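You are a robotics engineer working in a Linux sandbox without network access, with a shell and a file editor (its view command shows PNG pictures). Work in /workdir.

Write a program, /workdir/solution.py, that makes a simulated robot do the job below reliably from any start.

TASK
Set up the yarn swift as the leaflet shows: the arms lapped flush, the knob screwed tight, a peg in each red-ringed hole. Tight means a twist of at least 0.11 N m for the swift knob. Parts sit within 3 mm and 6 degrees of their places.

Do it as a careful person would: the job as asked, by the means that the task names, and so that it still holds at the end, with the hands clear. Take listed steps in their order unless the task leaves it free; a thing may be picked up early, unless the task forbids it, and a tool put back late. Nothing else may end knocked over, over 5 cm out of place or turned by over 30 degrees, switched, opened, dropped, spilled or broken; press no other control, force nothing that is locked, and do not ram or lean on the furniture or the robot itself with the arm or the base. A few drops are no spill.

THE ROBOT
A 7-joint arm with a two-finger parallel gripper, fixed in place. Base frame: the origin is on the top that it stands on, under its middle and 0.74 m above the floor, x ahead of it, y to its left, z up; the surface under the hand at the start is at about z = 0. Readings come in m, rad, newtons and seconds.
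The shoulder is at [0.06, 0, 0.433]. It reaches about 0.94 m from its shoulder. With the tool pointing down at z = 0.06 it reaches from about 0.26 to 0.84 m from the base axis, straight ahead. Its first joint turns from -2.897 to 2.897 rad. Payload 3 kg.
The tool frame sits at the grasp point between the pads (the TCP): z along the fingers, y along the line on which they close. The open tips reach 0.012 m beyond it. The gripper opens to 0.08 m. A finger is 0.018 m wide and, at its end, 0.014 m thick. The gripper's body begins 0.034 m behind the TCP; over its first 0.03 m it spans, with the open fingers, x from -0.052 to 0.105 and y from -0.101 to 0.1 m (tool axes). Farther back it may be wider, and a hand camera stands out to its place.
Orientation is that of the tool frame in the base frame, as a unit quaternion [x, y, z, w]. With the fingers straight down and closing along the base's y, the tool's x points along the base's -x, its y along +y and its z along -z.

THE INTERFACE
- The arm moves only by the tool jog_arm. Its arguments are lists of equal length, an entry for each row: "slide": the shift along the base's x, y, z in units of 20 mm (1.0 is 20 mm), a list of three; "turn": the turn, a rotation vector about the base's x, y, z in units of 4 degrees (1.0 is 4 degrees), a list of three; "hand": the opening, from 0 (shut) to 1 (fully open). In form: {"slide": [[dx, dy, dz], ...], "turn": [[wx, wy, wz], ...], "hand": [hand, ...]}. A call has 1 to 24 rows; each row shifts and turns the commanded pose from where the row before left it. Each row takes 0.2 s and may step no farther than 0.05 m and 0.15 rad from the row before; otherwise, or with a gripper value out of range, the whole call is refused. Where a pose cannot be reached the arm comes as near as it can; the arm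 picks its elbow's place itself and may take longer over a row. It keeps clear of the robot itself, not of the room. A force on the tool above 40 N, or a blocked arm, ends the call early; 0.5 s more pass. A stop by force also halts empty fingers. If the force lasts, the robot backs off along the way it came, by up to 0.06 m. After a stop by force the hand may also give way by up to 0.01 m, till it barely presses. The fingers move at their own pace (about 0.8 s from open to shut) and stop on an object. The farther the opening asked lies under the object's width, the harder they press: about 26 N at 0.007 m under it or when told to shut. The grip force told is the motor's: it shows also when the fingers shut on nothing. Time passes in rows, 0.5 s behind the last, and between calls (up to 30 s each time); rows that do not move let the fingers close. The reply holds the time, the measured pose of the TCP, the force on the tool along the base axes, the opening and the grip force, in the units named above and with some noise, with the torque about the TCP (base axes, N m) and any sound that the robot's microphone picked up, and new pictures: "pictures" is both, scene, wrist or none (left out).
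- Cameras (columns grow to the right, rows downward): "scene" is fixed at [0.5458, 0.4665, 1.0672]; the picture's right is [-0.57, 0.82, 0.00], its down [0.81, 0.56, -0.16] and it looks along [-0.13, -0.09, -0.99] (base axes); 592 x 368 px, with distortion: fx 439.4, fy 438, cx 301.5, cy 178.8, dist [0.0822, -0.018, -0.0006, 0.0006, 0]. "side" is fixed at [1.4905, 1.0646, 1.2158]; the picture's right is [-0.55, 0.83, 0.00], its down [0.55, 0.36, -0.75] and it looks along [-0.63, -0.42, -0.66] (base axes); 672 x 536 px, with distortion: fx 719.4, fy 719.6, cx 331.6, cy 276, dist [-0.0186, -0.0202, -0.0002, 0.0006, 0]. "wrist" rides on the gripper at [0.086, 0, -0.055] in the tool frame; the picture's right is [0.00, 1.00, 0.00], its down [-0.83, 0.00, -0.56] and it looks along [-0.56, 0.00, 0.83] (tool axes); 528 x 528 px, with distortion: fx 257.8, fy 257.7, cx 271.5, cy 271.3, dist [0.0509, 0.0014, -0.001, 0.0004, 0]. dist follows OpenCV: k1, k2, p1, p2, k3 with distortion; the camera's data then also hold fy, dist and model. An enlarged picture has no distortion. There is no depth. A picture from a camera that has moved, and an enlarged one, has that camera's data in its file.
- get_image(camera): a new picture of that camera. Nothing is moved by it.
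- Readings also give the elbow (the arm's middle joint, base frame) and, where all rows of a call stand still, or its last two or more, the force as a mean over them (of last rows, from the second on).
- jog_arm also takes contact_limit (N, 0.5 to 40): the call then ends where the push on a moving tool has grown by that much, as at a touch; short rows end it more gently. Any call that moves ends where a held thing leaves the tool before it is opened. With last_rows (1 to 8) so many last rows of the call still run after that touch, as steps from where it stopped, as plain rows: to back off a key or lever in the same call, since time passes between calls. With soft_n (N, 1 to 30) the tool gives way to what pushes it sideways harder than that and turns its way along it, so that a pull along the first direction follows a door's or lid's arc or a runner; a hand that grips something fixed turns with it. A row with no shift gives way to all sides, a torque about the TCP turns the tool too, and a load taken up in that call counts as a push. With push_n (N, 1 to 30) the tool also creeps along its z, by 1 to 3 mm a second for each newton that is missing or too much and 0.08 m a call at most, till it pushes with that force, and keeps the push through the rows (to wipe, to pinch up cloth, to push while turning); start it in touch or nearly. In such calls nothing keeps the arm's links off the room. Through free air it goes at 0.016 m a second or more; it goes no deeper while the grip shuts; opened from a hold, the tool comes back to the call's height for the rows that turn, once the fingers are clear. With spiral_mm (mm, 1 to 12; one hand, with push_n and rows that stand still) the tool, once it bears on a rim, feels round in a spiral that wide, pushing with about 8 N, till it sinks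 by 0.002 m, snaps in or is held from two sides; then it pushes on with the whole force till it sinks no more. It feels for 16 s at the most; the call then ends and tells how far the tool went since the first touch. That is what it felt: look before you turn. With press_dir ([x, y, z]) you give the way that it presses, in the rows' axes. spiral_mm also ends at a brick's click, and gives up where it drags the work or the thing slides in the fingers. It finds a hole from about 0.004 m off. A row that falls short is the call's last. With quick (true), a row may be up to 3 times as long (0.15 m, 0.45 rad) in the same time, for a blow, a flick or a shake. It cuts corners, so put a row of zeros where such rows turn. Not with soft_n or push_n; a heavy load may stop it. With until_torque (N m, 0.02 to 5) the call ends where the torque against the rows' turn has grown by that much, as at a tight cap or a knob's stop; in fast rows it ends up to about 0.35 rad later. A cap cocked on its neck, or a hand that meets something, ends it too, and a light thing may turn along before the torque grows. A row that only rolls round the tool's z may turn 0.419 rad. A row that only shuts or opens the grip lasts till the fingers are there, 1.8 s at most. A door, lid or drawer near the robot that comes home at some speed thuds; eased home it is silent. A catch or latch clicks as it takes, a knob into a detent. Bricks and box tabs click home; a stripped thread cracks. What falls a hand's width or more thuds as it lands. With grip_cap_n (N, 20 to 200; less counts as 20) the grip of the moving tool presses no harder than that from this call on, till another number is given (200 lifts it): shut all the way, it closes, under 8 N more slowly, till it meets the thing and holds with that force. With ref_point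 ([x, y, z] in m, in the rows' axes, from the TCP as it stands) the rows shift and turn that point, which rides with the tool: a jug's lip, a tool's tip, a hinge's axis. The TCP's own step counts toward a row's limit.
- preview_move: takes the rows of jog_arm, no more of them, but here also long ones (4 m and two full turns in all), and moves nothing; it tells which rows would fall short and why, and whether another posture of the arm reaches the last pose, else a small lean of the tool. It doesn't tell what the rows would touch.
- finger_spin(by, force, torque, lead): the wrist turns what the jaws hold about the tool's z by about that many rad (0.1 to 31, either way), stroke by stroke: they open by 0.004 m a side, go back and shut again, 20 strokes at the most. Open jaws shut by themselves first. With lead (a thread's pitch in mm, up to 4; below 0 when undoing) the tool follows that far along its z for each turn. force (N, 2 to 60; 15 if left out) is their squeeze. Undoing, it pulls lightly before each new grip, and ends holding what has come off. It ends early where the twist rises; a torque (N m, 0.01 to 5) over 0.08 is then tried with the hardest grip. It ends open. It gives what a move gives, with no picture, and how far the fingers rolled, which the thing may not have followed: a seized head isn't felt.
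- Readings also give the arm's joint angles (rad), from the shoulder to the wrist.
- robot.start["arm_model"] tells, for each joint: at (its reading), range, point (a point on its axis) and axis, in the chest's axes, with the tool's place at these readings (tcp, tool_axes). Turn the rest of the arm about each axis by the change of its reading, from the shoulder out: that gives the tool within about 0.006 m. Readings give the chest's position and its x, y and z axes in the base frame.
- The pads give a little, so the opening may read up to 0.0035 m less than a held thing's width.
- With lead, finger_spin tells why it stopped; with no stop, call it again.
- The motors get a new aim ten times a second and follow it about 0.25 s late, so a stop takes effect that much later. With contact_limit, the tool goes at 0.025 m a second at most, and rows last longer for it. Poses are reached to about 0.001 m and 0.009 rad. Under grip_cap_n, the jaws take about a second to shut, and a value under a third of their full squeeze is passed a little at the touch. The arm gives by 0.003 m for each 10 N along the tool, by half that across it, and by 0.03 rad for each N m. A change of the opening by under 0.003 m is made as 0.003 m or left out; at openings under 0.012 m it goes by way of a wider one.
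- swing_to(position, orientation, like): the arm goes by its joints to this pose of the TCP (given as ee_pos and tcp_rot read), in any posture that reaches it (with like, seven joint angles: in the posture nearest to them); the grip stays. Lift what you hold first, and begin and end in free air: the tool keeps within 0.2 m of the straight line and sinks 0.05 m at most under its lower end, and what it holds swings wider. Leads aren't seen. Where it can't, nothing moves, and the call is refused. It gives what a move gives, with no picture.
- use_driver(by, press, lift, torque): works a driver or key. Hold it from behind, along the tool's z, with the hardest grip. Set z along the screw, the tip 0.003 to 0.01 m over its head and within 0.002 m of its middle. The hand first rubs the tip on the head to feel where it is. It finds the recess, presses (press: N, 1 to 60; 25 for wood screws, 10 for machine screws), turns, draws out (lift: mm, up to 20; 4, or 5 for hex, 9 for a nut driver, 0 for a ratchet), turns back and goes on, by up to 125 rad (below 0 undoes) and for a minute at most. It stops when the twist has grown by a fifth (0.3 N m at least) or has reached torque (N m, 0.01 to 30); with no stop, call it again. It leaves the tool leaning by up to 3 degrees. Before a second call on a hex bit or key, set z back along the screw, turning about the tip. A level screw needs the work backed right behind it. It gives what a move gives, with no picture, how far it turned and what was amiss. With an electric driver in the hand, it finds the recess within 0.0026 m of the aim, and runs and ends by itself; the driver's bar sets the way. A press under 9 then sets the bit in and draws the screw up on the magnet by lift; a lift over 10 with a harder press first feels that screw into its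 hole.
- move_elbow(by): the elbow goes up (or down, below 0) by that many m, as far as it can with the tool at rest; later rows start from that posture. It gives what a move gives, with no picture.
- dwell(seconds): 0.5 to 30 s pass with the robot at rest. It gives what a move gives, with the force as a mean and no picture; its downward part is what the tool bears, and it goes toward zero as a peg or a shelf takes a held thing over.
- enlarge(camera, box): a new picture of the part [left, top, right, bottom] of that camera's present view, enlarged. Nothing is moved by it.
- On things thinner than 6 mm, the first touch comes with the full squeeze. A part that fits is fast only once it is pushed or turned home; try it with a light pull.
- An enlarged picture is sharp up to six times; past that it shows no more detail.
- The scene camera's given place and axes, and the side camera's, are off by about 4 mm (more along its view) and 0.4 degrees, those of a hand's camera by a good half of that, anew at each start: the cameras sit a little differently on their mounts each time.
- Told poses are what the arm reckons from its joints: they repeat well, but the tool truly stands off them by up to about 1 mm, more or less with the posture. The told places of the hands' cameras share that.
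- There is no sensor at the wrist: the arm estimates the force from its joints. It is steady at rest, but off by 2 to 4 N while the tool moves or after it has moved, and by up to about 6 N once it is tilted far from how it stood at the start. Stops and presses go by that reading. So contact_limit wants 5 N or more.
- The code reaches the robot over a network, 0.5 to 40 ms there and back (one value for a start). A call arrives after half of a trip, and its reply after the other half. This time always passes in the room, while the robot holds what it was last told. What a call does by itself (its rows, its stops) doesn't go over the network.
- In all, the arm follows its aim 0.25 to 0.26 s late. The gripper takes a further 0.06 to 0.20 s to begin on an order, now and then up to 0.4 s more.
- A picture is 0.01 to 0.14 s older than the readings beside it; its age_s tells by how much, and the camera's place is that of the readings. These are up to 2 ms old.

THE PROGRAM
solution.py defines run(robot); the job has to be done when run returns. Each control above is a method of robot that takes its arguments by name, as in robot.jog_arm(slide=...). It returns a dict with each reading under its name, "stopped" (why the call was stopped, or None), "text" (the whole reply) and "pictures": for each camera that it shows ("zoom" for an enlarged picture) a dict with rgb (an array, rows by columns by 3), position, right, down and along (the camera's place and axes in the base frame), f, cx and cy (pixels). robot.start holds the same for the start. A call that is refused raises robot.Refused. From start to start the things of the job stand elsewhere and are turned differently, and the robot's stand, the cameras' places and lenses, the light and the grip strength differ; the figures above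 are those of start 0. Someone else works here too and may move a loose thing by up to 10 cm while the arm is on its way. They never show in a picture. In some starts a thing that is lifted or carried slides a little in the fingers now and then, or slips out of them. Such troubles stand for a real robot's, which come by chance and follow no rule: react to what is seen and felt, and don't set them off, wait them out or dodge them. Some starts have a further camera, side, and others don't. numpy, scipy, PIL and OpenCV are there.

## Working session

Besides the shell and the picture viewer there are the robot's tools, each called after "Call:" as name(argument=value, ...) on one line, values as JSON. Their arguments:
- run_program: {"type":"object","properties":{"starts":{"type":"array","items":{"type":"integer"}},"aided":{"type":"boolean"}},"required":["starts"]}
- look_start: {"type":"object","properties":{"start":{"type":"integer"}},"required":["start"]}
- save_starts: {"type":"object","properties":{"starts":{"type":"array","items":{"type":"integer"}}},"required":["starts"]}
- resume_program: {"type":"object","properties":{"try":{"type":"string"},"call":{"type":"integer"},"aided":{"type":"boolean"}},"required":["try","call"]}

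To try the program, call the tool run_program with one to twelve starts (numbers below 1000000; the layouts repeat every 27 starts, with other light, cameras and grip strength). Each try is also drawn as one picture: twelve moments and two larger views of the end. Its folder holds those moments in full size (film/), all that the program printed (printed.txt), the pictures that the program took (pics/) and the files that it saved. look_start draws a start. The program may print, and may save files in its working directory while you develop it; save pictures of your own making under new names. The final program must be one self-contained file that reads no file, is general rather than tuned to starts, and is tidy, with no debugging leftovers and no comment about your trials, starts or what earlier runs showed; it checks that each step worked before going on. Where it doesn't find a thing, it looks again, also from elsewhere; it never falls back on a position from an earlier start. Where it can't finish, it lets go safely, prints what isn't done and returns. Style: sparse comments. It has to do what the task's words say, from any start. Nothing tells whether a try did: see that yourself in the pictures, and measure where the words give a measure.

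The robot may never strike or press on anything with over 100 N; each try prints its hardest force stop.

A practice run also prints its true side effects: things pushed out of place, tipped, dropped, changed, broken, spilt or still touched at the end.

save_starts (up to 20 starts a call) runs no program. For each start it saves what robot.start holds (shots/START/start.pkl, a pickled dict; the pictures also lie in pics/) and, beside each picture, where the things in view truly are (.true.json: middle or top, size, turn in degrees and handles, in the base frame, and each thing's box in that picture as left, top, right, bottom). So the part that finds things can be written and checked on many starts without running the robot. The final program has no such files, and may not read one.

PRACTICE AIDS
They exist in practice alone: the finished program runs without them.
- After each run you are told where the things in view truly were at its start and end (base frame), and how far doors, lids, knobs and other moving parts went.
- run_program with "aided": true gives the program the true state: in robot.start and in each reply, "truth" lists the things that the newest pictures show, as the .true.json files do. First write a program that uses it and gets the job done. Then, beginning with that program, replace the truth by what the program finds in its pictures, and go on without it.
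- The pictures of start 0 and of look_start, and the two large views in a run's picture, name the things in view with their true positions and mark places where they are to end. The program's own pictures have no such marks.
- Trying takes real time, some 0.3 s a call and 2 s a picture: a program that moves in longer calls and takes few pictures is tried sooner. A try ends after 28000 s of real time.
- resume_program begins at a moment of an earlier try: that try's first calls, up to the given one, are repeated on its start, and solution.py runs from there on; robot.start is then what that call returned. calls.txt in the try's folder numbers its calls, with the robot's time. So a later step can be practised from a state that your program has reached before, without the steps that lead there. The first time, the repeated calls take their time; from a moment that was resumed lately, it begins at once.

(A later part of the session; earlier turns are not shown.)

```bash
cd /workdir/dev; cat src/d_body.py src/e_hand.py
```

```text
# ---------------------------------------------------------------- the robot's body
# A pose is [x, y, z, yaw, tilt]: the hand camera looks along yaw; a positive tilt raises it.

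def spin(axes, angles):
    return turn(axes * np.asarray(angles)[..., None])


def tool_axes(poses):
    poses = np.asarray(poses)
    return spin(UP, poses[..., 3]) @ np.diag([-1.0, 1.0, -1.0]) @ spin(np.array([0.0, 1.0, 0.0]), poses[..., 4])


def tool_frame(pose):
    return Frame(pose[:3], tool_axes(pose))


def azimuth(poses):
    return bearing(poses[..., :3] - SHOULDER)


def poses_of(points, yaws, tilts):
    """Poses with each yaw counted the way that the wrist can turn."""
    poses = np.zeros(np.shape(yaws) + (5,))
    poses[..., :3], poses[..., 4] = points, tilts
    poses[..., 3] = azimuth(poses) + np.pi / 4 + wrap(yaws - azimuth(poses) - np.pi / 4)
    return poses


def raised(poses, height):
    return poses + np.r_[UP * height, 0, 0]


def within_reach(poses):
    """The poses, moved in or out so far that the elbow is neither folded nor stretched."""
    poses = np.array(poses)
    along, outward = tool_axes(poses)[..., 2], spin(UP, azimuth(poses))[..., 0]
    flange = poses[..., :3] - 0.207 * along - SHOULDER
    aside = flange - along * (flange * along).sum(-1, keepdims=True)
    wrist = flange - 0.088 * aside / length(aside)[..., None]
    radius = length(wrist * FLAT)
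    least, most = (np.sqrt(np.maximum(span ** 2 - wrist[..., 2] ** 2, 0.14 ** 2)) for span in (0.245, 0.712))
    poses[..., :3] += outward * (np.clip(radius, least, most) - radius)[..., None]
    return poses


def shaft(poses):
    """The way up from each pose: straight till the fingers are clear, then as the arm's reach allows."""
    straight = np.clip(poses[..., 2:3], 0.03, 0.045)
    way = {height: raised(poses, height) for height in np.arange(7) * 0.015}
    return np.array([pose + ramp(height, straight, 0.09) * (within_reach(pose) - pose) for height, pose in way.items()])


def glide(start, goal, bulge=None):
    """Poses along a straight way or, with a bulge, along an arc round the base."""
    swing = azimuth(goal) - azimuth(start)
    count = 2 + int(max(length(goal[:3] - start[:3]) / 0.02, abs(goal[3] - start[3]) / 0.12, abs(swing) / 0.05))
    share = np.linspace(0, 1, count)
    poses = np.linspace(start, goal, count)
    if bulge is not None:
        radii = np.linspace(*(length((pose[:3] - SHOULDER) * FLAT) for pose in (start, goal)), count)
        radii += bulge * np.sin(np.pi * share)
        poses[:, :2] = (SHOULDER + radii[:, None] * spin(UP, azimuth(start) + share * swing)[..., 0])[:, :2]
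    poses[:, 3] += azimuth(poses) - azimuth(start) - share * swing
    poses[1:-1] = within_reach(poses)[1:-1]
    return poses


def finger_boxes(opening):
    """Corner pairs of the fingers' boxes, in the tool's axes."""
    gap = opening / 2
    return [np.sort(np.array(box) * [1, side, 1], axis=0) for side in (1, -1)
            for box in (((-0.009, gap, -0.008), (0.009, gap + 0.014, 0.012)),
                        ((-0.011, gap + 0.005, -0.02), (0.011, gap + 0.021, -0.008)),
                        ((-0.011, gap + 0.008, -0.034), (0.011, gap + 0.027, -0.02)))]


HAND_BOXES = [np.array(box) for box in (((-0.024, -0.102, -0.06), (0.024, 0.102, -0.034)),
                                        ((-0.032, -0.104, -0.126), (0.032, 0.104, -0.06)),
                                        ((-0.053, -0.017, -0.09), (0.0, 0.017, -0.048)),
                                        ((0.0, -0.015, -0.1), (0.114, 0.015, -0.051)),
                                        ((-0.045, -0.09, -0.165), (0.045, 0.09, -0.1)))]
PALM = block((-0.02, 0.016), (-0.1, 0.1), (-0.045, -0.034))
STAND = np.vstack([block((-0.19, 0.15), (-0.13, 0.21), (0.07, 0.1), 0.03),
                   block((-0.16, -0.1), (0.13, 0.19), (0.1, 0.7), 0.06)])
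BASE = lathe((0.09, 0.13), (0.085, 0.16), (0.075, 0.19), (0.065, 0.22), at=SHOULDER[0])[::3]
BALL = Rotation.random(80, 0).apply(UP)


class Chain:
    """The arm's kinematics, for many postures at once."""

    def __init__(self, start):
        model, chest = start['arm_model'], Frame(start['chest position'], np.transpose(start['chest axes']))
        self.at, self.range = np.array(model['at']), np.array(model['range'])
        self.points, self.axes = chest(model['point']), np.array(model['axis']) @ chest.R.T
        self.axes /= length(self.axes)[:, None]
        self.tool = chest @ Frame(model['tcp'], np.transpose(model['tool_axes']))

    def forward(self, q):
        R, p = np.tile(np.eye(3), (len(q), 1, 1)), np.zeros((len(q), 3))
        points, axes = [], []
        for k in range(7):
            points.append(R @ self.points[k] + p)
            axes.append(R @ self.axes[k])
            R = R @ spin(self.axes[k], q[:, k] - self.at[k])
            p = points[-1] - R @ self.points[k]
        return np.stack(points, 1), np.stack(axes, 1), R @ self.tool.p + p, R @ self.tool.R

    def solve(self, poses):
        """Elbow-up joint angles for the poses, and how far they stay from the joints' ends."""
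        around = azimuth(poses)
        q = np.tile([0.0, 0.5, 0.0, 1.9, 0.0, 0.7, 0.0], (len(poses), 1))
        q[:, 0], q[:, 6] = around, around - poses[:, 3]
        wanted, used = tool_axes(poses), [0, 1, 3, 4, 5, 6]
        for _ in range(9):
            points, axes, p, R = self.forward(q)
            error = np.hstack([poses[:, :3] - p, 0.3 * Rotation.from_matrix(wanted @ R.transpose(0, 2, 1)).as_rotvec()])
            slope = np.concatenate([np.cross(axes, p[:, None] - points), 0.3 * axes], 2)[:, used]
            step = np.linalg.solve(slope @ slope.transpose(0, 2, 1) + 1e-4 * np.eye(6), slope @ error[..., None])[..., 0]
            q[:, used] += step / np.maximum(1, abs(step).max(1, keepdims=True) / 0.6)
        spare = np.minimum(q - self.range[:, 0], self.range[:, 1] - q).min(1)
        return q, np.where(length(error) < 0.001, np.minimum(spare, q[:, 3] - 0.55), -1)

    def limbs(self, q):
        """The links as (from, to, radius), from the wrist to the base."""
        points, axes, p, R = self.forward(q)
        shoulder, elbow, wrist = points[:, 1], points[:, 3], points[:, 4]
        forearm = wrist - 0.384 * axes[:, 4]
        bulge = wrist + 0.075 * axes[:, 5]
        return [(p - 0.17 * R[..., 2], p - 0.25 * R[..., 2], 0.055), (p - 0.207 * R[..., 2], wrist, 0.06),
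                (bulge, (forearm + wrist) / 2, 0.06), (forearm, wrist, 0.06),
                (elbow - 0.05 * axes[:, 3], elbow + 0.05 * axes[:, 3], 0.075),
                (shoulder, points[:, 2], 0.08), (shoulder - 0.3 * UP, shoulder, 0.125)]



def camera_of(picture):
    axes = np.transpose([picture['right'], picture['down'], picture['along']])
    return Frame(picture['position'], Rotation.from_matrix(axes).as_matrix())


class Hand:
    """Moves the arm and the gripper, and takes the pictures."""

    def __init__(self, robot):
        self.robot, self.state, self.chain = robot, robot.start, Chain(robot.start)
        self.asked, self.width, self.resting = min(self.opening, 0.08), 0.0, True
        self.lens = robot.start['pictures']['wrist']
        self.tool = Frame(robot.start['ee_pos'], self.chain.tool.R)
        self.mount = self.tool.inverse() @ camera_of(self.lens)
        self.wrist_shift, self.scene_shift, self.tone = Frame(), np.zeros(3), None

    @property
    def opening(self):
        return self.state['opening']

    @property
    def pose(self):
        axes = Rotation.from_quat(self.state['tcp_rot']).as_matrix()
        point = np.array(self.state['ee_pos'])
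        rough = azimuth(point) - self.state['joint angles'][6]
        return np.r_[point, rough + wrap(bearing(axes[:, 1]) - np.pi / 2 - rough), np.arcsin(axes[2, 0])]

    def note(self, reply, touch=False):
        """Take in the readings after a move. Returns whether a touch ended it."""
        self.state, self.resting = reply, False
        if self.width and self.opening < self.width - 0.004:
            self.width = 0.0
            raise Mishap('a part slipped out of the fingers')
        if reply['stopped'] and not touch:
            raise Mishap(f'the arm was stopped: {reply["stopped"]}')
        return bool(reply['stopped'])

    def jog(self, poses, **options):
        """One row to each pose. Returns whether a touch ended the call."""
        points = np.vstack([self.state['ee_pos'], poses[:, :3]])
        axes = Rotation.concatenate([Rotation.from_quat(self.state['tcp_rot']), Rotation.from_matrix(tool_axes(poses))])
        reply = self.robot.jog_arm(slide=(np.diff(points, axis=0) / 0.02).tolist(),
                                   turn=((axes[1:] * axes[:-1].inv()).as_rotvec(degrees=True) / 4).tolist(),
                                   hand=[self.asked / 0.08] * len(poses), **options)
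        return self.note(reply, 'contact_limit' in options)

    def swing(self, leg):
        """Cross free air by the joints, in short stretches; this keeps the elbow up."""
        stops = leg[np.linspace(0, len(leg) - 1, 2 + len(leg) // 7).round().astype(int)[1:]]
        for pose, joints in zip(stops, self.chain.solve(stops)[0]):
            try:
                self.note(self.robot.swing_to(position=pose[:3].tolist(), like=joints.tolist(),
                                              orientation=Rotation.from_matrix(tool_axes(pose)).as_quat().tolist()))
            except self.robot.Refused:
                self.follow([pose])

    def follow(self, *legs, step=0.03, **options):
        """Go along the legs, each a list of poses. Returns whether a touch ended the move."""
        rows = [self.pose]
        for leg in legs:
            leg = np.vstack([rows[-1], leg])
            moves = np.diff(leg, axis=0)
            clock = np.r_[0, np.cumsum(np.maximum(length(moves[:, :3]) / step, length(moves[:, 3:]) / 0.12))]
            ticks = np.linspace(0, clock[-1], int(clock[-1]) + 2)[1:]
            rows += [*np.column_stack([np.interp(ticks, clock, column) for column in leg.T]), leg[-1]]
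        rows = np.array(rows[1:] + rows[-1:])
        for first in range(0, len(rows), 24):
            if first and length(self.pose[:3] - rows[first - 1, :3]) > 0.015:
                raise Mishap('the arm could not follow its way')
            if self.jog(rows[first:first + 24], **options):
                return True
        return False

    def move(self, goal, step=0.03, within=0.002):
        for _ in range(3):
            self.follow([goal], step=step)
            if length((self.pose - goal) * [1, 1, 1, 0.1, 0.1]) < within:
                return
        if length(self.pose[:3] - goal[:3]) > 0.003:
            raise Mishap('a pose is out of reach')

    def feel(self, way, force):
        """Creep along the way. Returns whether something stopped the hand before its end."""
        return self.follow(way, step=0.004, contact_limit=force)

    def rise(self):
        self.follow(shaft(self.pose)[1:], step=0.015)

    def grip(self, opening):
        self.asked, self.width = opening, 0.0
        for _ in range(2):
            self.jog(np.tile(self.pose, (3, 1)))

    def rest(self):
        if not self.resting:
            self.note(self.robot.dwell(seconds=0.5))
            self.resting = True

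    def wrist_view(self, picture):
        self.tool = Frame(self.state['ee_pos'], camera_of(picture).R @ self.mount.R.T)
        if self.tone is None:
            self.tone = table_tone(chroma(picture['rgb']).reshape(-1, 3))
        view = View(picture, self.tool @ self.mount @ self.wrist_shift, self.tone)
        for body in [PALM] + [block(*box.T) for box in finger_boxes(self.opening)]:
            view.hide(self.tool(body))
        return view

    def look(self):
        self.rest()
        return self.wrist_view(self.robot.get_image(camera='wrist')['pictures']['wrist'])

    def zoom(self, point, radius):
        """An enlarged wrist picture of what lies within the radius of a point."""
        self.rest()
        local = (tool_frame(self.pose) @ self.mount @ self.wrist_shift).inverse()(point)
        size, depth = len(self.lens['rgb']), max(local[2], 0.02)
        half = int(np.clip(self.lens['f'] * radius / depth, 44, size / 2 - 1))
        middle = local[:2] / depth * self.lens['f'] + [self.lens['cx'], self.lens['cy']]
        x, y = np.clip(middle, half, size - half - 1).astype(int).tolist()
        reply = self.robot.enlarge(camera='wrist', box=[x - half, y - half, x + half, y + half])
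        return self.wrist_view(reply['pictures']['zoom'])

    def hide_robot(self, view, joints):
        joints = np.array([joints])
        for start, end, radius in self.chain.limbs(joints):
            view.hide(np.vstack([start + BALL * (radius + 0.015), end + BALL * (radius + 0.015)]))
        tool = Frame(*(part[0] for part in self.chain.forward(joints)[2:]))
        for box in HAND_BOXES + finger_boxes(0.08):
            view.hide(tool(block(*box.T)))
        view.hide(STAND[STAND[:, 2] <= 0.1])

    def overview(self):
        picture = self.robot.get_image(camera='scene')['pictures']['scene']
        view = View(picture, Frame(self.scene_shift) @ camera_of(picture),
                    table_tone(chroma(picture['rgb']).reshape(-1, 3)))
        self.hide_robot(view, self.state['joint angles'])
        return view
```

```bash
cd /workdir/dev; cat src/f_bench.py
```

```text
# ---------------------------------------------------------------- planning

BLOCKED = 1000.0
TILTS = (0.0, 0.1, -0.1, 0.2, -0.2, 0.3, -0.3, 0.4, -0.4, 0.5, -0.5, 0.6, 0.7, 0.85)
AROUND = np.arange(36) * np.pi / 18


def crowding(gap):
    return 10 * np.exp(-np.maximum(gap, -0.01) / 0.007) + BLOCKED * (gap < 0.001)


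def outside(points, box):
    return length(points - np.clip(points, *box))


def fan(point, yaws, tilts):
    return poses_of(point, *(angles.ravel() for angles in np.meshgrid(yaws, tilts)))


def grasps(kind, frame, tilts=TILTS):
    """The poses that take a part between the pads, with the fingertips clear of what it rests on."""
    axis = frame.R[:, 0 if kind.offset else 2]
    poses = fan(frame(kind.middle), AROUND if abs(axis[2]) > 0.9 else bearing(axis) + np.array([0, np.pi]), tilts)
    poses[:, :3] += kind.offset * np.outer(np.cos(poses[:, 3] - bearing(axis)), axis)
    cos, sin = np.cos(poses[:, 4]), abs(np.sin(poses[:, 4]))
    lowest = frame(kind.bulk)[:, 2].min() + 0.012 * cos + 0.009 * sin + 0.0016
    poses[:, :3] -= tool_axes(poses)[..., 2] * np.maximum(0.0053, (lowest - poses[:, 2]) / cos)[:, None]
    return poses


def presses(kind, frame):
    """The poses that set the shut fingertips on top of a part."""
    centre, body = frame(kind.centre), frame(kind.bulk)
    top = body[length((body - centre) * FLAT) < 0.025, 2].max()
    poses = fan(centre * FLAT + UP * top, AROUND[::2], TILTS)
    axes = tool_axes(poses)
    poses[:, :3] += 0.009 * np.sign(poses[:, 4:]) * axes[..., 0] - 0.012 * axes[..., 2]
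    return poses


def upright_tilt(held):
    """The tool's tilt at which the held part is upright."""
    return np.arctan2(held.R[0, 2], -held.R[2, 2])


def gripped(kind, pose, frame):
    """How a part lies in the fingers after a grasp; the pads square it up."""
    held = tool_frame(pose).inverse() @ frame
    axes = tool_axes([0, 0, 0, 0, upright_tilt(held)]).T
    return Frame(held(kind.middle) * [1, 0, 1] - axes @ kind.middle, axes)


def placings(kind, held, seat):
    """The poses that set the held part upright on its seat."""
    yaws = bearing(seat.R[:, 0]) + AROUND[::18 if kind.offset else 2]
    return poses_of(seat.p - tool_axes(poses_of(seat.p, yaws, upright_tilt(held))) @ held.p, yaws, upright_tilt(held))


def somersault(frame):
    """The way that takes an arm by its end, swings it under the hand and lays it back turned over."""
    arc = np.linspace(0, np.pi / 2, 10)
    along = np.r_[[-0.17] * 4, 0.17 - 0.43 * (1 - np.sin(arc[1:]))]
    height = np.r_[0.0165, 0.2, 0.41, 0.41, 0.36 * np.cos(arc[1:]) + 0.009 * np.sin(arc[1:]) + 0.007]
    tilts = np.r_[[0.85] * 3, -1.0 * ramp(arc, np.pi / 2, np.pi / 4)]
    points = frame.p * FLAT + np.outer(along, frame.R[:, 0] * FLAT) + np.outer(height, UP)
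    way = poses_of(points, np.full(len(points), bearing(-frame.R[:, 0])), tilts)
    way[:, 3] = way[0, 3]
    return way


class Bench:
    """Where things are on the table, and how much room they leave the robot."""

    def __init__(self, chain):
        self.chain, self.at, self.fixtures = chain, {}, [(STAND, 0.005), (BASE, 0.0)]

    def supposing(self, places):
        bench = copy(self)
        bench.at = {**self.at, **places}
        return bench

    def obstacles(self, skip=()):
        """Point clouds, each with the margin that it needs."""
        return self.fixtures + [(frame(KINDS[name].bulk), 0.0) for name, frame in self.at.items() if name not in skip]

    def gap(self, points):
        return np.min([cKDTree(cloud).query(points)[0] - margin for cloud, margin in self.obstacles()], axis=0)

    def clearances(self, name, frames, skip=()):
        """How near a part would come to the other things in each of these frames."""
        obstacles = self.obstacles([name, *skip])
        points = np.vstack([cloud for cloud, _ in obstacles])
        margins = np.concatenate([np.full(len(cloud), margin) for cloud, margin in obstacles])
        return np.array([(outside(frame.inverse()(points), KINDS[name].box) - margins).min() for frame in frames])

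    def cost(self, poses, opening, touch=(), load=()):
        """For each pose, how near it comes to obstacles, the table and the joints' ends.

        load lists what rides with the tool, as (frame, box); it and the fingers may touch the
        parts named in touch.
        """
        joints, spare = self.chain.solve(poses)
        total = 4 * np.exp(-np.maximum(spare, 0) / 0.06) + BLOCKED * (spare < 0.02)
        axes, limbs = tool_axes(poses), self.chain.limbs(joints)[:5]
        palm = [(Frame(), box) for box in HAND_BOXES]
        whole = palm + [(Frame(), box) for box in finger_boxes(opening)] + list(load)
        corners = np.vstack([frame(block(*box.T)) for frame, box in whole])
        total += BLOCKED * (poses[:, 2] + (axes[:, 2] @ corners.T).min(1) < -0.005)
        total += crowding(poses[:, 2] + (axes[:, 2] @ corners[:8 * len(palm)].T).min(1))
        for name, (cloud, margin) in zip([None] * len(self.fixtures) + list(self.at), self.obstacles()):
            gap = np.ones(len(poses))
            near = np.flatnonzero((cKDTree(cloud).query(poses[:, :3])[0] < 0.26) & (total < BLOCKED))
            local = (cloud - poses[near, None, :3]) @ axes[near]
            for frame, box in palm if name in touch else whole:
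                gap[near] = np.minimum(gap[near], outside(frame.inverse()(local), box).min(1))
            tall = cloud[cloud[:, 2] > 0.095]
            for start, end, radius in limbs if len(tall) and cloud is not BASE else ():
                span, offset = (end - start)[:, None], tall - start[:, None]
                share = np.clip((offset * span).sum(2) / (span ** 2).sum(2), 0, 1)
                gap = np.minimum(gap, length(offset - share[..., None] * span).min(1) - radius)
            total += crowding(gap - margin)
        return total

    def approach_costs(self, poses, opening, touch=(), load=()):
        """The cost of coming down to each pose from above."""
        costs = self.cost(poses, opening, touch, load) + 12 * abs(poses[:, 4])
        for stage in shaft(poses)[1:]:
            free = costs < BLOCKED
            if free.any():
                above = self.cost(stage[free], opening, touch, load)
                costs[free] += np.where(above < BLOCKED, above / 3, above) + 30 * length((stage - poses)[free, :2])
        return costs

    def grasp_costs(self, name, tilts=TILTS):
        """The cost of each grasp, counting what is in the part's way when it is lifted."""
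        kind, frame = KINDS[name], self.at[name]
        poses, on_edge = grasps(kind, frame, tilts), name in ARMS and abs(frame.R[2, 2]) < 0.7
        costs = self.approach_costs(poses, kind.opening, [name]) + BLOCKED * on_edge
        free = costs < BLOCKED
        for stage in shaft(poses[free])[2:] if free.any() else ():
            lifts, which = np.unique(np.round((stage - poses[free])[:, :3] * 200) / 200, axis=0, return_inverse=True)
            gaps = self.clearances(name, [Frame(lift) @ frame for lift in lifts], ['foot'] * bool(frame.p[2] > 0.035))
            costs[free] += np.where(gaps > 0.001, crowding(gaps) / 5, BLOCKED)[which.ravel()]
        return costs

    def press_costs(self, name):
        return self.approach_costs(presses(KINDS[name], self.at[name]), 0.0, [name])

    def placing_costs(self, name, held, seat):
        kind = KINDS[name]
        poses = placings(kind, held, seat)
        if abs(poses[0, 4]) > 1:
            return np.full(len(poses), BLOCKED)
        return self.approach_costs(poses, kind.opening, [name, 'foot', 'ring', *ARMS], [(held, kind.box)])

    def route(self, start, goal, opening, load, sagged):
        """The legs of the way to the goal: up, across and down, no higher than needed."""
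        swing, best = abs(azimuth(goal) - azimuth(start)), (np.inf, None)
        bulges = [None] * bool(swing < 1.5) + [0.0, 0.1, -0.1] * bool(swing > 0.3)
        for height in (0.0, 0.11, 0.14, 0.17, 0.21, 0.26, 0.32, 0.4):
            climbs = np.maximum(height - np.array([start[2], goal[2]]), 0)
            first, second = (within_reach(raised(pose, climb)) for pose, climb in zip((start, goal), climbs))
            up, down = glide(start, first), glide(second, goal)
            for extra, bulge in enumerate(bulges):
                total = (100 if load else 30) * climbs.min() + 2 * (height < max(start[2], goal[2]) - 0.03) + extra
                if total < best[0]:
                    across = glide(first, second, bulge)
                    costs = self.cost(across, opening, load=load + sagged)
                    if costs.max() < BLOCKED:
                        total += costs.sum() + self.cost(np.vstack([up, down]), opening, load=load).sum()
                        best = min(best, (total, (up, across, down)), key=lambda route: route[0])
        if best[1] is None:
            raise Trouble('there is no free way for the arm')
        return best[1]
```

```bash
cd /workdir/dev; cat src/g_scout.py
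```

```text
# ---------------------------------------------------------------- finding things

MIDDLE, HIGH = np.array([0.4, 0.0, 0.0]), 0.42
PARKS = poses_of(SHOULDER * FLAT + UP * HIGH + 0.4 * spin(UP, np.linspace(-1.5, 1.5, 7))[..., 0],
                 np.linspace(-1.5, 1.5, 7), 0.0)
ON_TABLE = np.array([0.02, 0.02, 0, 0, 0, 0.2])


class Scout:
    """Moves about the table and keeps track of the parts."""

    def __init__(self, robot):
        self.hand = Hand(robot)
        self.bench = Bench(self.hand.chain)
        self.at = self.bench.at
        self.holding, self.held, self.built = None, None, ['foot']
        self.racked, self.leaflets, self.room, self.arms_told_apart = list(PEGS), [], None, False

    @property
    def load(self):
        return [(self.held, KINDS[self.holding].box)] if self.holding else []

    def travel(self, goal):
        """Go to a pose in free air, leaving room for the held part to slide or sag on the way."""
        sag = Frame((0, 0, 0.01), turn([0, -0.2 * (self.holding in ARMS), 0]))
        sagged = [(sag @ held, box) for held, box in self.load]
        up, across, down = self.bench.route(self.hand.pose, goal, max(self.hand.opening, self.hand.asked), self.load, sagged)
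        if len(across) > 4:
            self.hand.follow(up)
            self.hand.swing(across)
            self.hand.follow(down)
        else:
            self.hand.follow(up, across, down)
        if length((self.hand.pose - goal)[:4]) > 0.004:
            self.hand.move(goal)

    def hide_others(self, view, skip, level=0.0):
        """Hide what may stand in front of something that lies at this level."""
        bodies = [frame(KINDS[name].bulk) for name, frame in self.at.items() if name not in skip]
        if self.holding:
            bodies.append((self.hand.tool @ self.held)(KINDS[self.holding].bulk))
        for body in bodies:
            if body[:, 2].max() > level + 0.003:
                view.hide(body if body[:, 2].min() > level - 0.003 else body[body[:, 2] > level + 0.003],
                          int(np.clip(0.002 * view.zoom(body), 2, 30)))
        return view

    def sightings(self, view, name, patterns, least, middle=MIDDLE, half=0.9):
        """The places in a view that look like a part, the likeliest first."""
        self.hide_others(view, [name] + self.racked * (name == 'rack') + ['foot', 'rack'] * (name in ('ring', 'knob', *PEGS)))
        for leaflet in self.leaflets:
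            view.hide(leaflet)
        return [frame for pattern in patterns for score, frame in search(view, pattern, middle, half) if score > least]

    def slot(self, peg):
        return self.at['rack'] @ Frame((RACK_SLOTS[PEGS.index(peg)], 0, RACK_SEAT))

    def put(self, name, frame):
        self.at[name] = frame
        if name == 'rack':
            self.at.update({peg: self.slot(peg) for peg in self.racked})

    def clear_overview(self):
        """The scene camera's view, with what the robot hides filled in from other postures."""
        view = self.hand.overview()
        joints, masks = self.hand.chain.solve(PARKS)[0], []
        for posture in joints:
            blank = copy(view)
            blank.seen = view.whole
            self.hand.hide_robot(blank, posture)
            masks.append(blank.seen)
        for _ in range(2):
            gains = np.array([np.mean(mask * (1 - view.seen)) for mask in masks])
            if gains.max() < 0.004:
                break
            detour = abs(azimuth(PARKS) - azimuth(self.hand.pose))
            self.travel(PARKS[np.argmax(gains - 0.001 * detour)])
            other = self.hand.overview()
            fresh = other.seen > view.seen
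            view.rgb[fresh], view.seen[fresh] = other.rgb[fresh], 1
        return view

    def survey(self):
        self.hand.follow([within_reach(raised(self.hand.pose, max(HIGH - self.hand.pose[2], 0)))])
        view = self.clear_overview()
        for least in (0.18, 0.35):
            score, frame = search(view, LEAFLET_PATTERN, MIDDLE, 0.95, 0.01)[0]
            if score > least:
                frame = fit([view], LEAFLET, frame, [0.02, 0.02, 0, 0, 0, 0.1], 0.025)[0]
                self.bench.fixtures.append((frame(LEAFLET_BULK), 0.012))
                self.leaflets.append(frame(LEAFLET_BULK))
                view.hide(frame(LEAFLET.solids[0][1]))
        names = ('foot', 'rack', *ARMS, 'ring', 'knob')
        for name in names:
            for frame in self.sightings(view, name, KINDS[name].patterns[:1], 0.45 if name in ARMS else 0.72)[:1]:
                self.put(name, frame)
        for name in names:
            if name not in self.at:
                self.find(name)
        self.at.update(zip(ARMS, sorted((self.at[arm] for arm in ARMS), key=lambda arm: length(arm.p - self.at['foot'].p))))
        self.note_clutter(view)
        self.room = Delaunay(np.vstack([frame(KINDS[name].bulk) for name, frame in self.at.items()])[:, :2])

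    def note_clutter(self, view):
        """Anything else of wood or brass on the table counts as an obstacle."""
        count, cell = 95, 0.01
        table = ground_plan(view, view.colour('table'), MIDDLE, count, cell) > 0.5
        _, labels, sizes, _ = cv2.connectedComponentsWithStats(cv2.erode(np.uint8(table), np.ones((3, 3))))
        top = np.zeros(table.shape, np.uint8)
        cv2.fillConvexPoly(top, cv2.convexHull(cv2.findNonZero(np.uint8(labels == 1 + np.argmax(sizes[1:, 4])))), 1)
        things = (ground_plan(view, view.colour('dark wood'), MIDDLE, count, cell, 0.02) > 0.5) & (top > 0)
        points = MIDDLE + np.c_[(np.argwhere(things) - count) * cell, np.zeros(things.sum())]
        points = points[self.bench.gap(points) > 0.03] if len(points) else points
        if len(points):
            self.bench.fixtures.append((np.vstack([points[::2] + UP * z for z in (0.02, 0.06, 0.095)]), 0.008))

    def hover(self, point, height, swing=0.0):
        """Go above a point (beside it, with an arm in the hand), turning by about `swing` either way."""
        for level in np.arange(height, HIGH + 0.08, 0.07):
            poses = poses_of(point * FLAT + UP * level, AROUND[::3], 0.0)
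            poses[:, :3] += 0.13 * (self.holding in ARMS) * tool_axes(poses)[..., 1]
            poses = within_reach(poses)
            costs = self.bench.cost(poses, 0.08, load=self.load)
            costs += (0.3 + swing) * abs(abs(poses[:, 3] - self.hand.pose[3]) - swing)
            if costs.min() < BLOCKED:
                return self.travel(poses[np.argmin(costs)])

    def lookouts(self, last):
        """Views from more and more places, each with the square that is worth searching in it."""
        if last:
            self.hover(last.p, 0.3)
            yield self.hand.look(), last.p, 0.25
        yield self.clear_overview(), MIDDLE, 0.9
        if last:
            self.spin_cross(lambda bench, angle: BLOCKED * max(0.5 - abs(angle), 0))
            self.hover(last.p, 0.3, 2.0)
            yield self.hand.look(), last.p, 0.25
        for radius, angle in [(0.45, a) for a in np.linspace(-1.5, 1.5, 6)] + [(0.7, a) for a in np.linspace(1.4, -1.4, 7)]:
            point = SHOULDER * FLAT + radius * heading(angle)
            self.hover(point, HIGH)
            yield self.hand.look(), point, 0.4

    def find(self, name):
        """Look for a part that is not where it was thought to be, and tell how it lies."""
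        kind, last = KINDS[name], self.at.get(name)
        known = [frame.p for frame in self.at.values()]
        self.at.pop(name, None)
        rests = [turn([0, pitch, 0]) for pitch in kind.pitches] + [turn([roll, 0, 0]) for roll in (-np.pi / 2, np.pi / 2) if kind.offset]
        yaws = AROUND[:18:6] if name == 'knob' else [0]
        for view, middle, half in self.lookouts(last):
            places = self.sightings(view, name, kind.patterns, 0.5, middle, half)
            for place in [place for place in places if not known or length(known - place.p).min() < 0.4][:3]:
                if not kind.width:
                    return self.put(name, place)
                guesses = [kind.lay(place.p + UP * level, turn(UP * yaw) @ place.R @ rest)
                           for level, yaw, rest in product((0, 0.021), yaws, rests)]
                if self.identify(name, guesses):
                    return None
        raise Trouble(f'the {name} is nowhere to be seen')

    def identify(self, name, guesses):
        """Tell from two sides which guess of a part's frame is right. Returns whether any is."""
        def score(frame):
            return np.mean([view.match(kind.shape, frame, 0.0006) for view in views])

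        kind, views = KINDS[name], []
        centre = guesses[0](kind.centre)
        for swing in (0.0, 2.0):
            self.hover(centre, centre[2] + 0.15, swing)
            views.append(self.hide_others(self.hand.zoom(centre, kind.radius + 0.035), [name], max(centre[2], 0.024)))
        frame = max((fit(views, kind.shape, guess, ON_TABLE, 0.015)[0] for guess in guesses), key=score)
        leaning = fit(views, kind.shape, frame, [0.01, 0.01, 0.01, 0.15, 0.15, 0.15], 0.01)[0]
        frame = leaning if score(leaning) > score(frame) + 0.1 else frame
        if score(frame) > 0.6:
            self.at[name] = frame
        return score(frame) > 0.6

    def look_again(self, name):
        """A peg may stand in its slot; anything else has to be searched for."""
        self.racked = [peg for peg in self.racked if peg != name]
        if name not in PEGS or not self.identify(name, [self.slot(name)]):
            self.find(name)
        elif self.at[name].R[2, 2] > 0.99:
            self.racked.append(name)

    def inspect(self, name):
        self.hover(self.at[name](KINDS[name].centre), 0.17)
        if not self.locate(name):
            self.look_again(name)

    def calibrate(self):
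        """Find how the hand camera sits on its mount, from several looks at the foot."""
        for _ in range(3):
            foot = self.at['foot']
            yaws = azimuth(foot.p) + np.linspace(-1.7, 3.2, 13)
            low = within_reach(poses_of(foot.p + UP * 0.115, yaws, 0.0))
            costs = self.bench.cost(low, 0.08, ['foot'])
            first = np.argmin(costs[:-8] + costs[4:-4] + costs[8:])
            order = [first, first + 4, first + 8][::1 if self.hand.pose[3] < low[first + 4, 3] else -1]
            views = []
            for k, lift in zip(np.repeat(order, 2), (0.13, 0, 0, 0.13, 0.13, 0)):
                self.travel(within_reach(raised(low[k], lift)))
                views.append(self.hide_others(self.hand.look(), ['foot']))
            frame, quality, shift = fit(views, FOOT, foot, ON_TABLE, 0.025, camera_slack=[0.003] * 3 + [0.005] * 3)
            if quality > 0.6:
                self.hand.wrist_shift = shift
                self.at['foot'] = frame
                return
            self.find('foot')
        raise Trouble('the foot cannot be measured')

    def measure_rack(self):
        for _ in range(3):
            self.hover(self.at['rack'].p, 0.21)
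            if self.locate_rack(self.at['rack'].p, 0.11):
                return
            self.find('rack')
        raise Trouble('the rack cannot be measured')

    def take_bearings(self):
        """Survey the table; the foot and the rack, measured from near by, then correct the rest."""
        self.survey()
        rough = dict(self.at)
        self.calibrate()
        self.measure_rack()
        offsets = [self.at[name].p - rough[name].p for name in ('foot', 'rack')]
        offset = np.mean([offset for offset in offsets if length(offset) < 0.02] or [np.zeros(3)], axis=0)
        self.hand.scene_shift = offset
        self.at.update({name: Frame(offset) @ self.at[name] for name in ('ring', 'knob', *ARMS)})
        self.bench.fixtures[2:] = [(cloud + offset, margin) for cloud, margin in self.bench.fixtures[2:]]

    def locate(self, name):
        """Measure a loose part from just above it. Returns whether it is there."""
        kind, guess = KINDS[name], self.at[name]
        if name in self.racked:
            return self.locate_rack(guess.p, 0.075)
        if name in ARMS and abs(guess.R[2, 2]) > 0.7:
            return self.locate_arm(name)
        view = self.hide_others(self.hand.zoom(guess(kind.centre), kind.radius + 0.025), [name], guess(kind.bulk)[:, 2].min())
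        frame, quality, _ = fit([view], kind.shape, guess, ON_TABLE, 0.015)
        if quality > 0.55:
            self.at[name] = frame
        return quality > 0.55

    def locate_arm(self, name):
        """Measure an arm and see which way its notch faces; the first one seen tells the two apart."""
        shape, hub, rough = KINDS[name].shape, HUBS[name], self.at[name]
        level = rough(ARM_BULK)[:, 2].min()
        wide = self.hide_others(self.hand.look(), [name], level)
        rough = fit([wide], shape, rough, [0.01, 0.02, 0, 0, 0, 0.1], 0.015, rough.R)[0]
        close = self.hide_others(self.hand.zoom(rough(KINDS[name].centre) + UP * 0.005, 0.03), [name], rough.p[2] + 0.009 * rough.R[2, 2])
        if sample(close.seen, close.project(rough(grid([-NOTCH, 0, NOTCH], [0], [0.009])))[None]).min() < 1:
            return False
        for guess in (rough, rough @ OVERTURNED):
            starts = [guess @ Frame((along, 0, 0)) for along in np.linspace(-0.015, 0.015, 21)]
            starts.sort(key=lambda start: -close.match(hub, start, 0.001))
            frame = max((fit([wide, close], shape, start, [0.005, 0.002, 0, 0, 0, 0.02], 0.002, guess.R)[0] for start in starts[:2]),
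                        key=lambda frame: close.match(hub, frame))
            if close.match(hub, frame) > 0.6:
                self.at[name] = frame
                if frame.R[2, 2] < 0 and not self.arms_told_apart:
                    self.at.update(zip(ARMS, (self.at[ARMS[1]], frame @ OVERTURNED)))
                self.arms_told_apart = True
                return True
        return False

    def locate_rack(self, point, radius):
        shape = Shape([(colour, points + [x, 0, RACK_SEAT]) for peg, x in zip(PEGS, RACK_SLOTS) if peg in self.racked
                       for colour, points in SEATED_PEG.solids])
        view = self.hide_others(self.hand.zoom(point * FLAT + UP * 0.07, radius), ['rack', *self.racked], 0.03)
        slack = [0.01, 0.01, 0, 0, 0, 0.05 * (len(self.racked) > 1)]
        rack, quality, _ = max((fit([view], shape, self.at['rack'] @ Frame(shift), slack, 0.008)
                                for shift in grid([0, -0.008, 0.008], [0, -0.008, 0.008], [0])), key=lambda result: result[1])
        if quality > 0.5:
            self.put('rack', rack)
        return quality > 0.5

    def measure_held(self):
        """How the part lies in the fingers now; it can slide and pivot between the pads."""
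        kind, peg = KINDS[self.holding], self.holding in PEGS
        part = tool_frame(self.hand.pose) @ self.held
        views = [self.hand.zoom(part(UP * z), 0.035) for z in ((0.02, 0.08) if peg else kind.middle[2:])]
        if self.holding in ARMS:
            views.append(self.hand.look())
        tool, best = self.hand.tool, (0, None)
        pitches = np.arange(-8, 6) * 0.15 if self.holding in ARMS else np.arange(-3, 4) * 0.1
        for sink, pitch in sorted(product((0, 0.005, 0.01), pitches), key=lambda slide: slide[0] + 0.03 * abs(slide[1])):
            guess = Frame(-UP * sink) @ tool @ Frame(R=turn([0, pitch, 0])) @ self.held
            frame = fit(views, kind.shape, guess, [0.003, 0.0007, 0.003, 0.004, 0.06, 0.006], 0.005, tool.R)[0]
            quality = np.mean([view.match(kind.shape, frame) for view in views])
            if quality > best[0]:
                best = quality, tool.inverse() @ frame
            if quality > 0.8:
                break
        if best[0] > 0.55:
            self.held = best[1]
        return best[0] > 0.55

    def measure_foot(self):
        view = self.hide_others(self.hand.look(), ['foot'])
        frame, quality, _ = fit([view], FOOT, self.at['foot'], ON_TABLE, 0.012)
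        if quality > 0.5:
            self.move_swift(frame.p)
        return quality > 0.5

    def move_swift(self, point):
        offset = Frame(point - self.at['foot'].p)
        self.at.update({name: offset @ self.at[name] for name in self.built})

    def measure_cross(self, name, focus=None, turns=(0,)):
        """Measure how a mounted arm has turned and dipped on the spindle."""
        old = self.at[name]
        views = [self.hand.look()]
        if focus is not None:
            views.append(self.hand.zoom(old(focus), 0.04))
        for view in views:
            self.hide_others(view, [name], CROSS_TOP - 0.005)
        frame, quality, _ = max((fit(views, KINDS[name].shape, old @ upright((0, 0, 0), yaw),
                                     [0.0007, 0.0007, 0.0007, 0.03, 0.05, 0.1], 0.012, old.R) for yaw in turns),
                                key=lambda result: result[1])
        if quality > 0.55:
            change = frame @ old.inverse()
            self.at.update({part: change @ self.at[part] for part in self.built if part in ARMS + PEGS})
        return quality > 0.55

    def find_swift(self):
        """Look for the foot and what is on it again, after it has been shifted or spun."""
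        for _ in range(3):
            self.hover(self.at['foot'].p, 0.26)
            if self.measure_foot():
                if 'lower arm' not in self.built or self.measure_cross('lower arm', turns=np.arange(-8, 9) * 0.1):
                    return
            places = {name: self.at.pop(name) for name in self.built}
            self.at['foot'] = places['foot']
            self.find('foot')
            point = self.at['foot'].p
            self.at.update(places)
            self.move_swift(point)
        raise Trouble('the swift cannot be measured')

    def spin_cross(self, effort):
        """Spin the cross by one of its arms, where that lowers effort(bench, angle) enough."""
        def spun(angle):
            change = upright(hub, angle) @ Frame(-hub)
            return self.bench.supposing({part: change @ self.at[part] for part in parts})

        def carried(angle):
            return np.c_[upright(hub, angle)(handles[:, :3] - hub), handles[:, 3] + angle, handles[:, 4]]

        parts = [part for part in self.built if part in ARMS + PEGS and part in self.at]
        if not parts:
            return
        hub = self.at['foot'].p
        handles = np.vstack([fan(self.at[arm]((x, 0, 0.0145)), bearing(self.at[arm].R[:, 0]) + AROUND[::18], TILTS[:5])
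                             for arm in parts if arm in ARMS for x in (-0.07, 0.07)])
        costs, best = self.bench.approach_costs(handles, 0.036, ARMS), (effort(self.bench, 0) - 100, 0, None)
        for sense in (1, -1):
            totals = costs.copy()
            for angle in sense * AROUND[1:19]:
                bench = spun(angle)
                totals += bench.cost(carried(angle), 0.036, ARMS) / 5
                if min(bench.clearances(arm, [bench.at[arm]], self.built)[0] for arm in parts if arm in ARMS) < 0.008:
                    break
                if totals.min() < 100 and totals.min() + 10 * abs(angle) < best[0] - 30:
                    best = min(best, (effort(bench, angle) + totals.min() + 10 * abs(angle), angle, np.argmin(totals)), key=lambda plan: plan[0])
        _, angle, choice = best
        if angle:
            self.hand.asked = 0.036
            self.travel(shaft(handles[choice])[-1])
            if not self.hand.feel(shaft(handles[choice])[::-1], 10):
                self.hand.feel([carried(step)[choice] for step in np.linspace(0, angle, 18)], 15)
                self.at.update(spun(self.hand.pose[3] - handles[choice, 3]).at)
            self.hand.rise()
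            self.find_swift()
```

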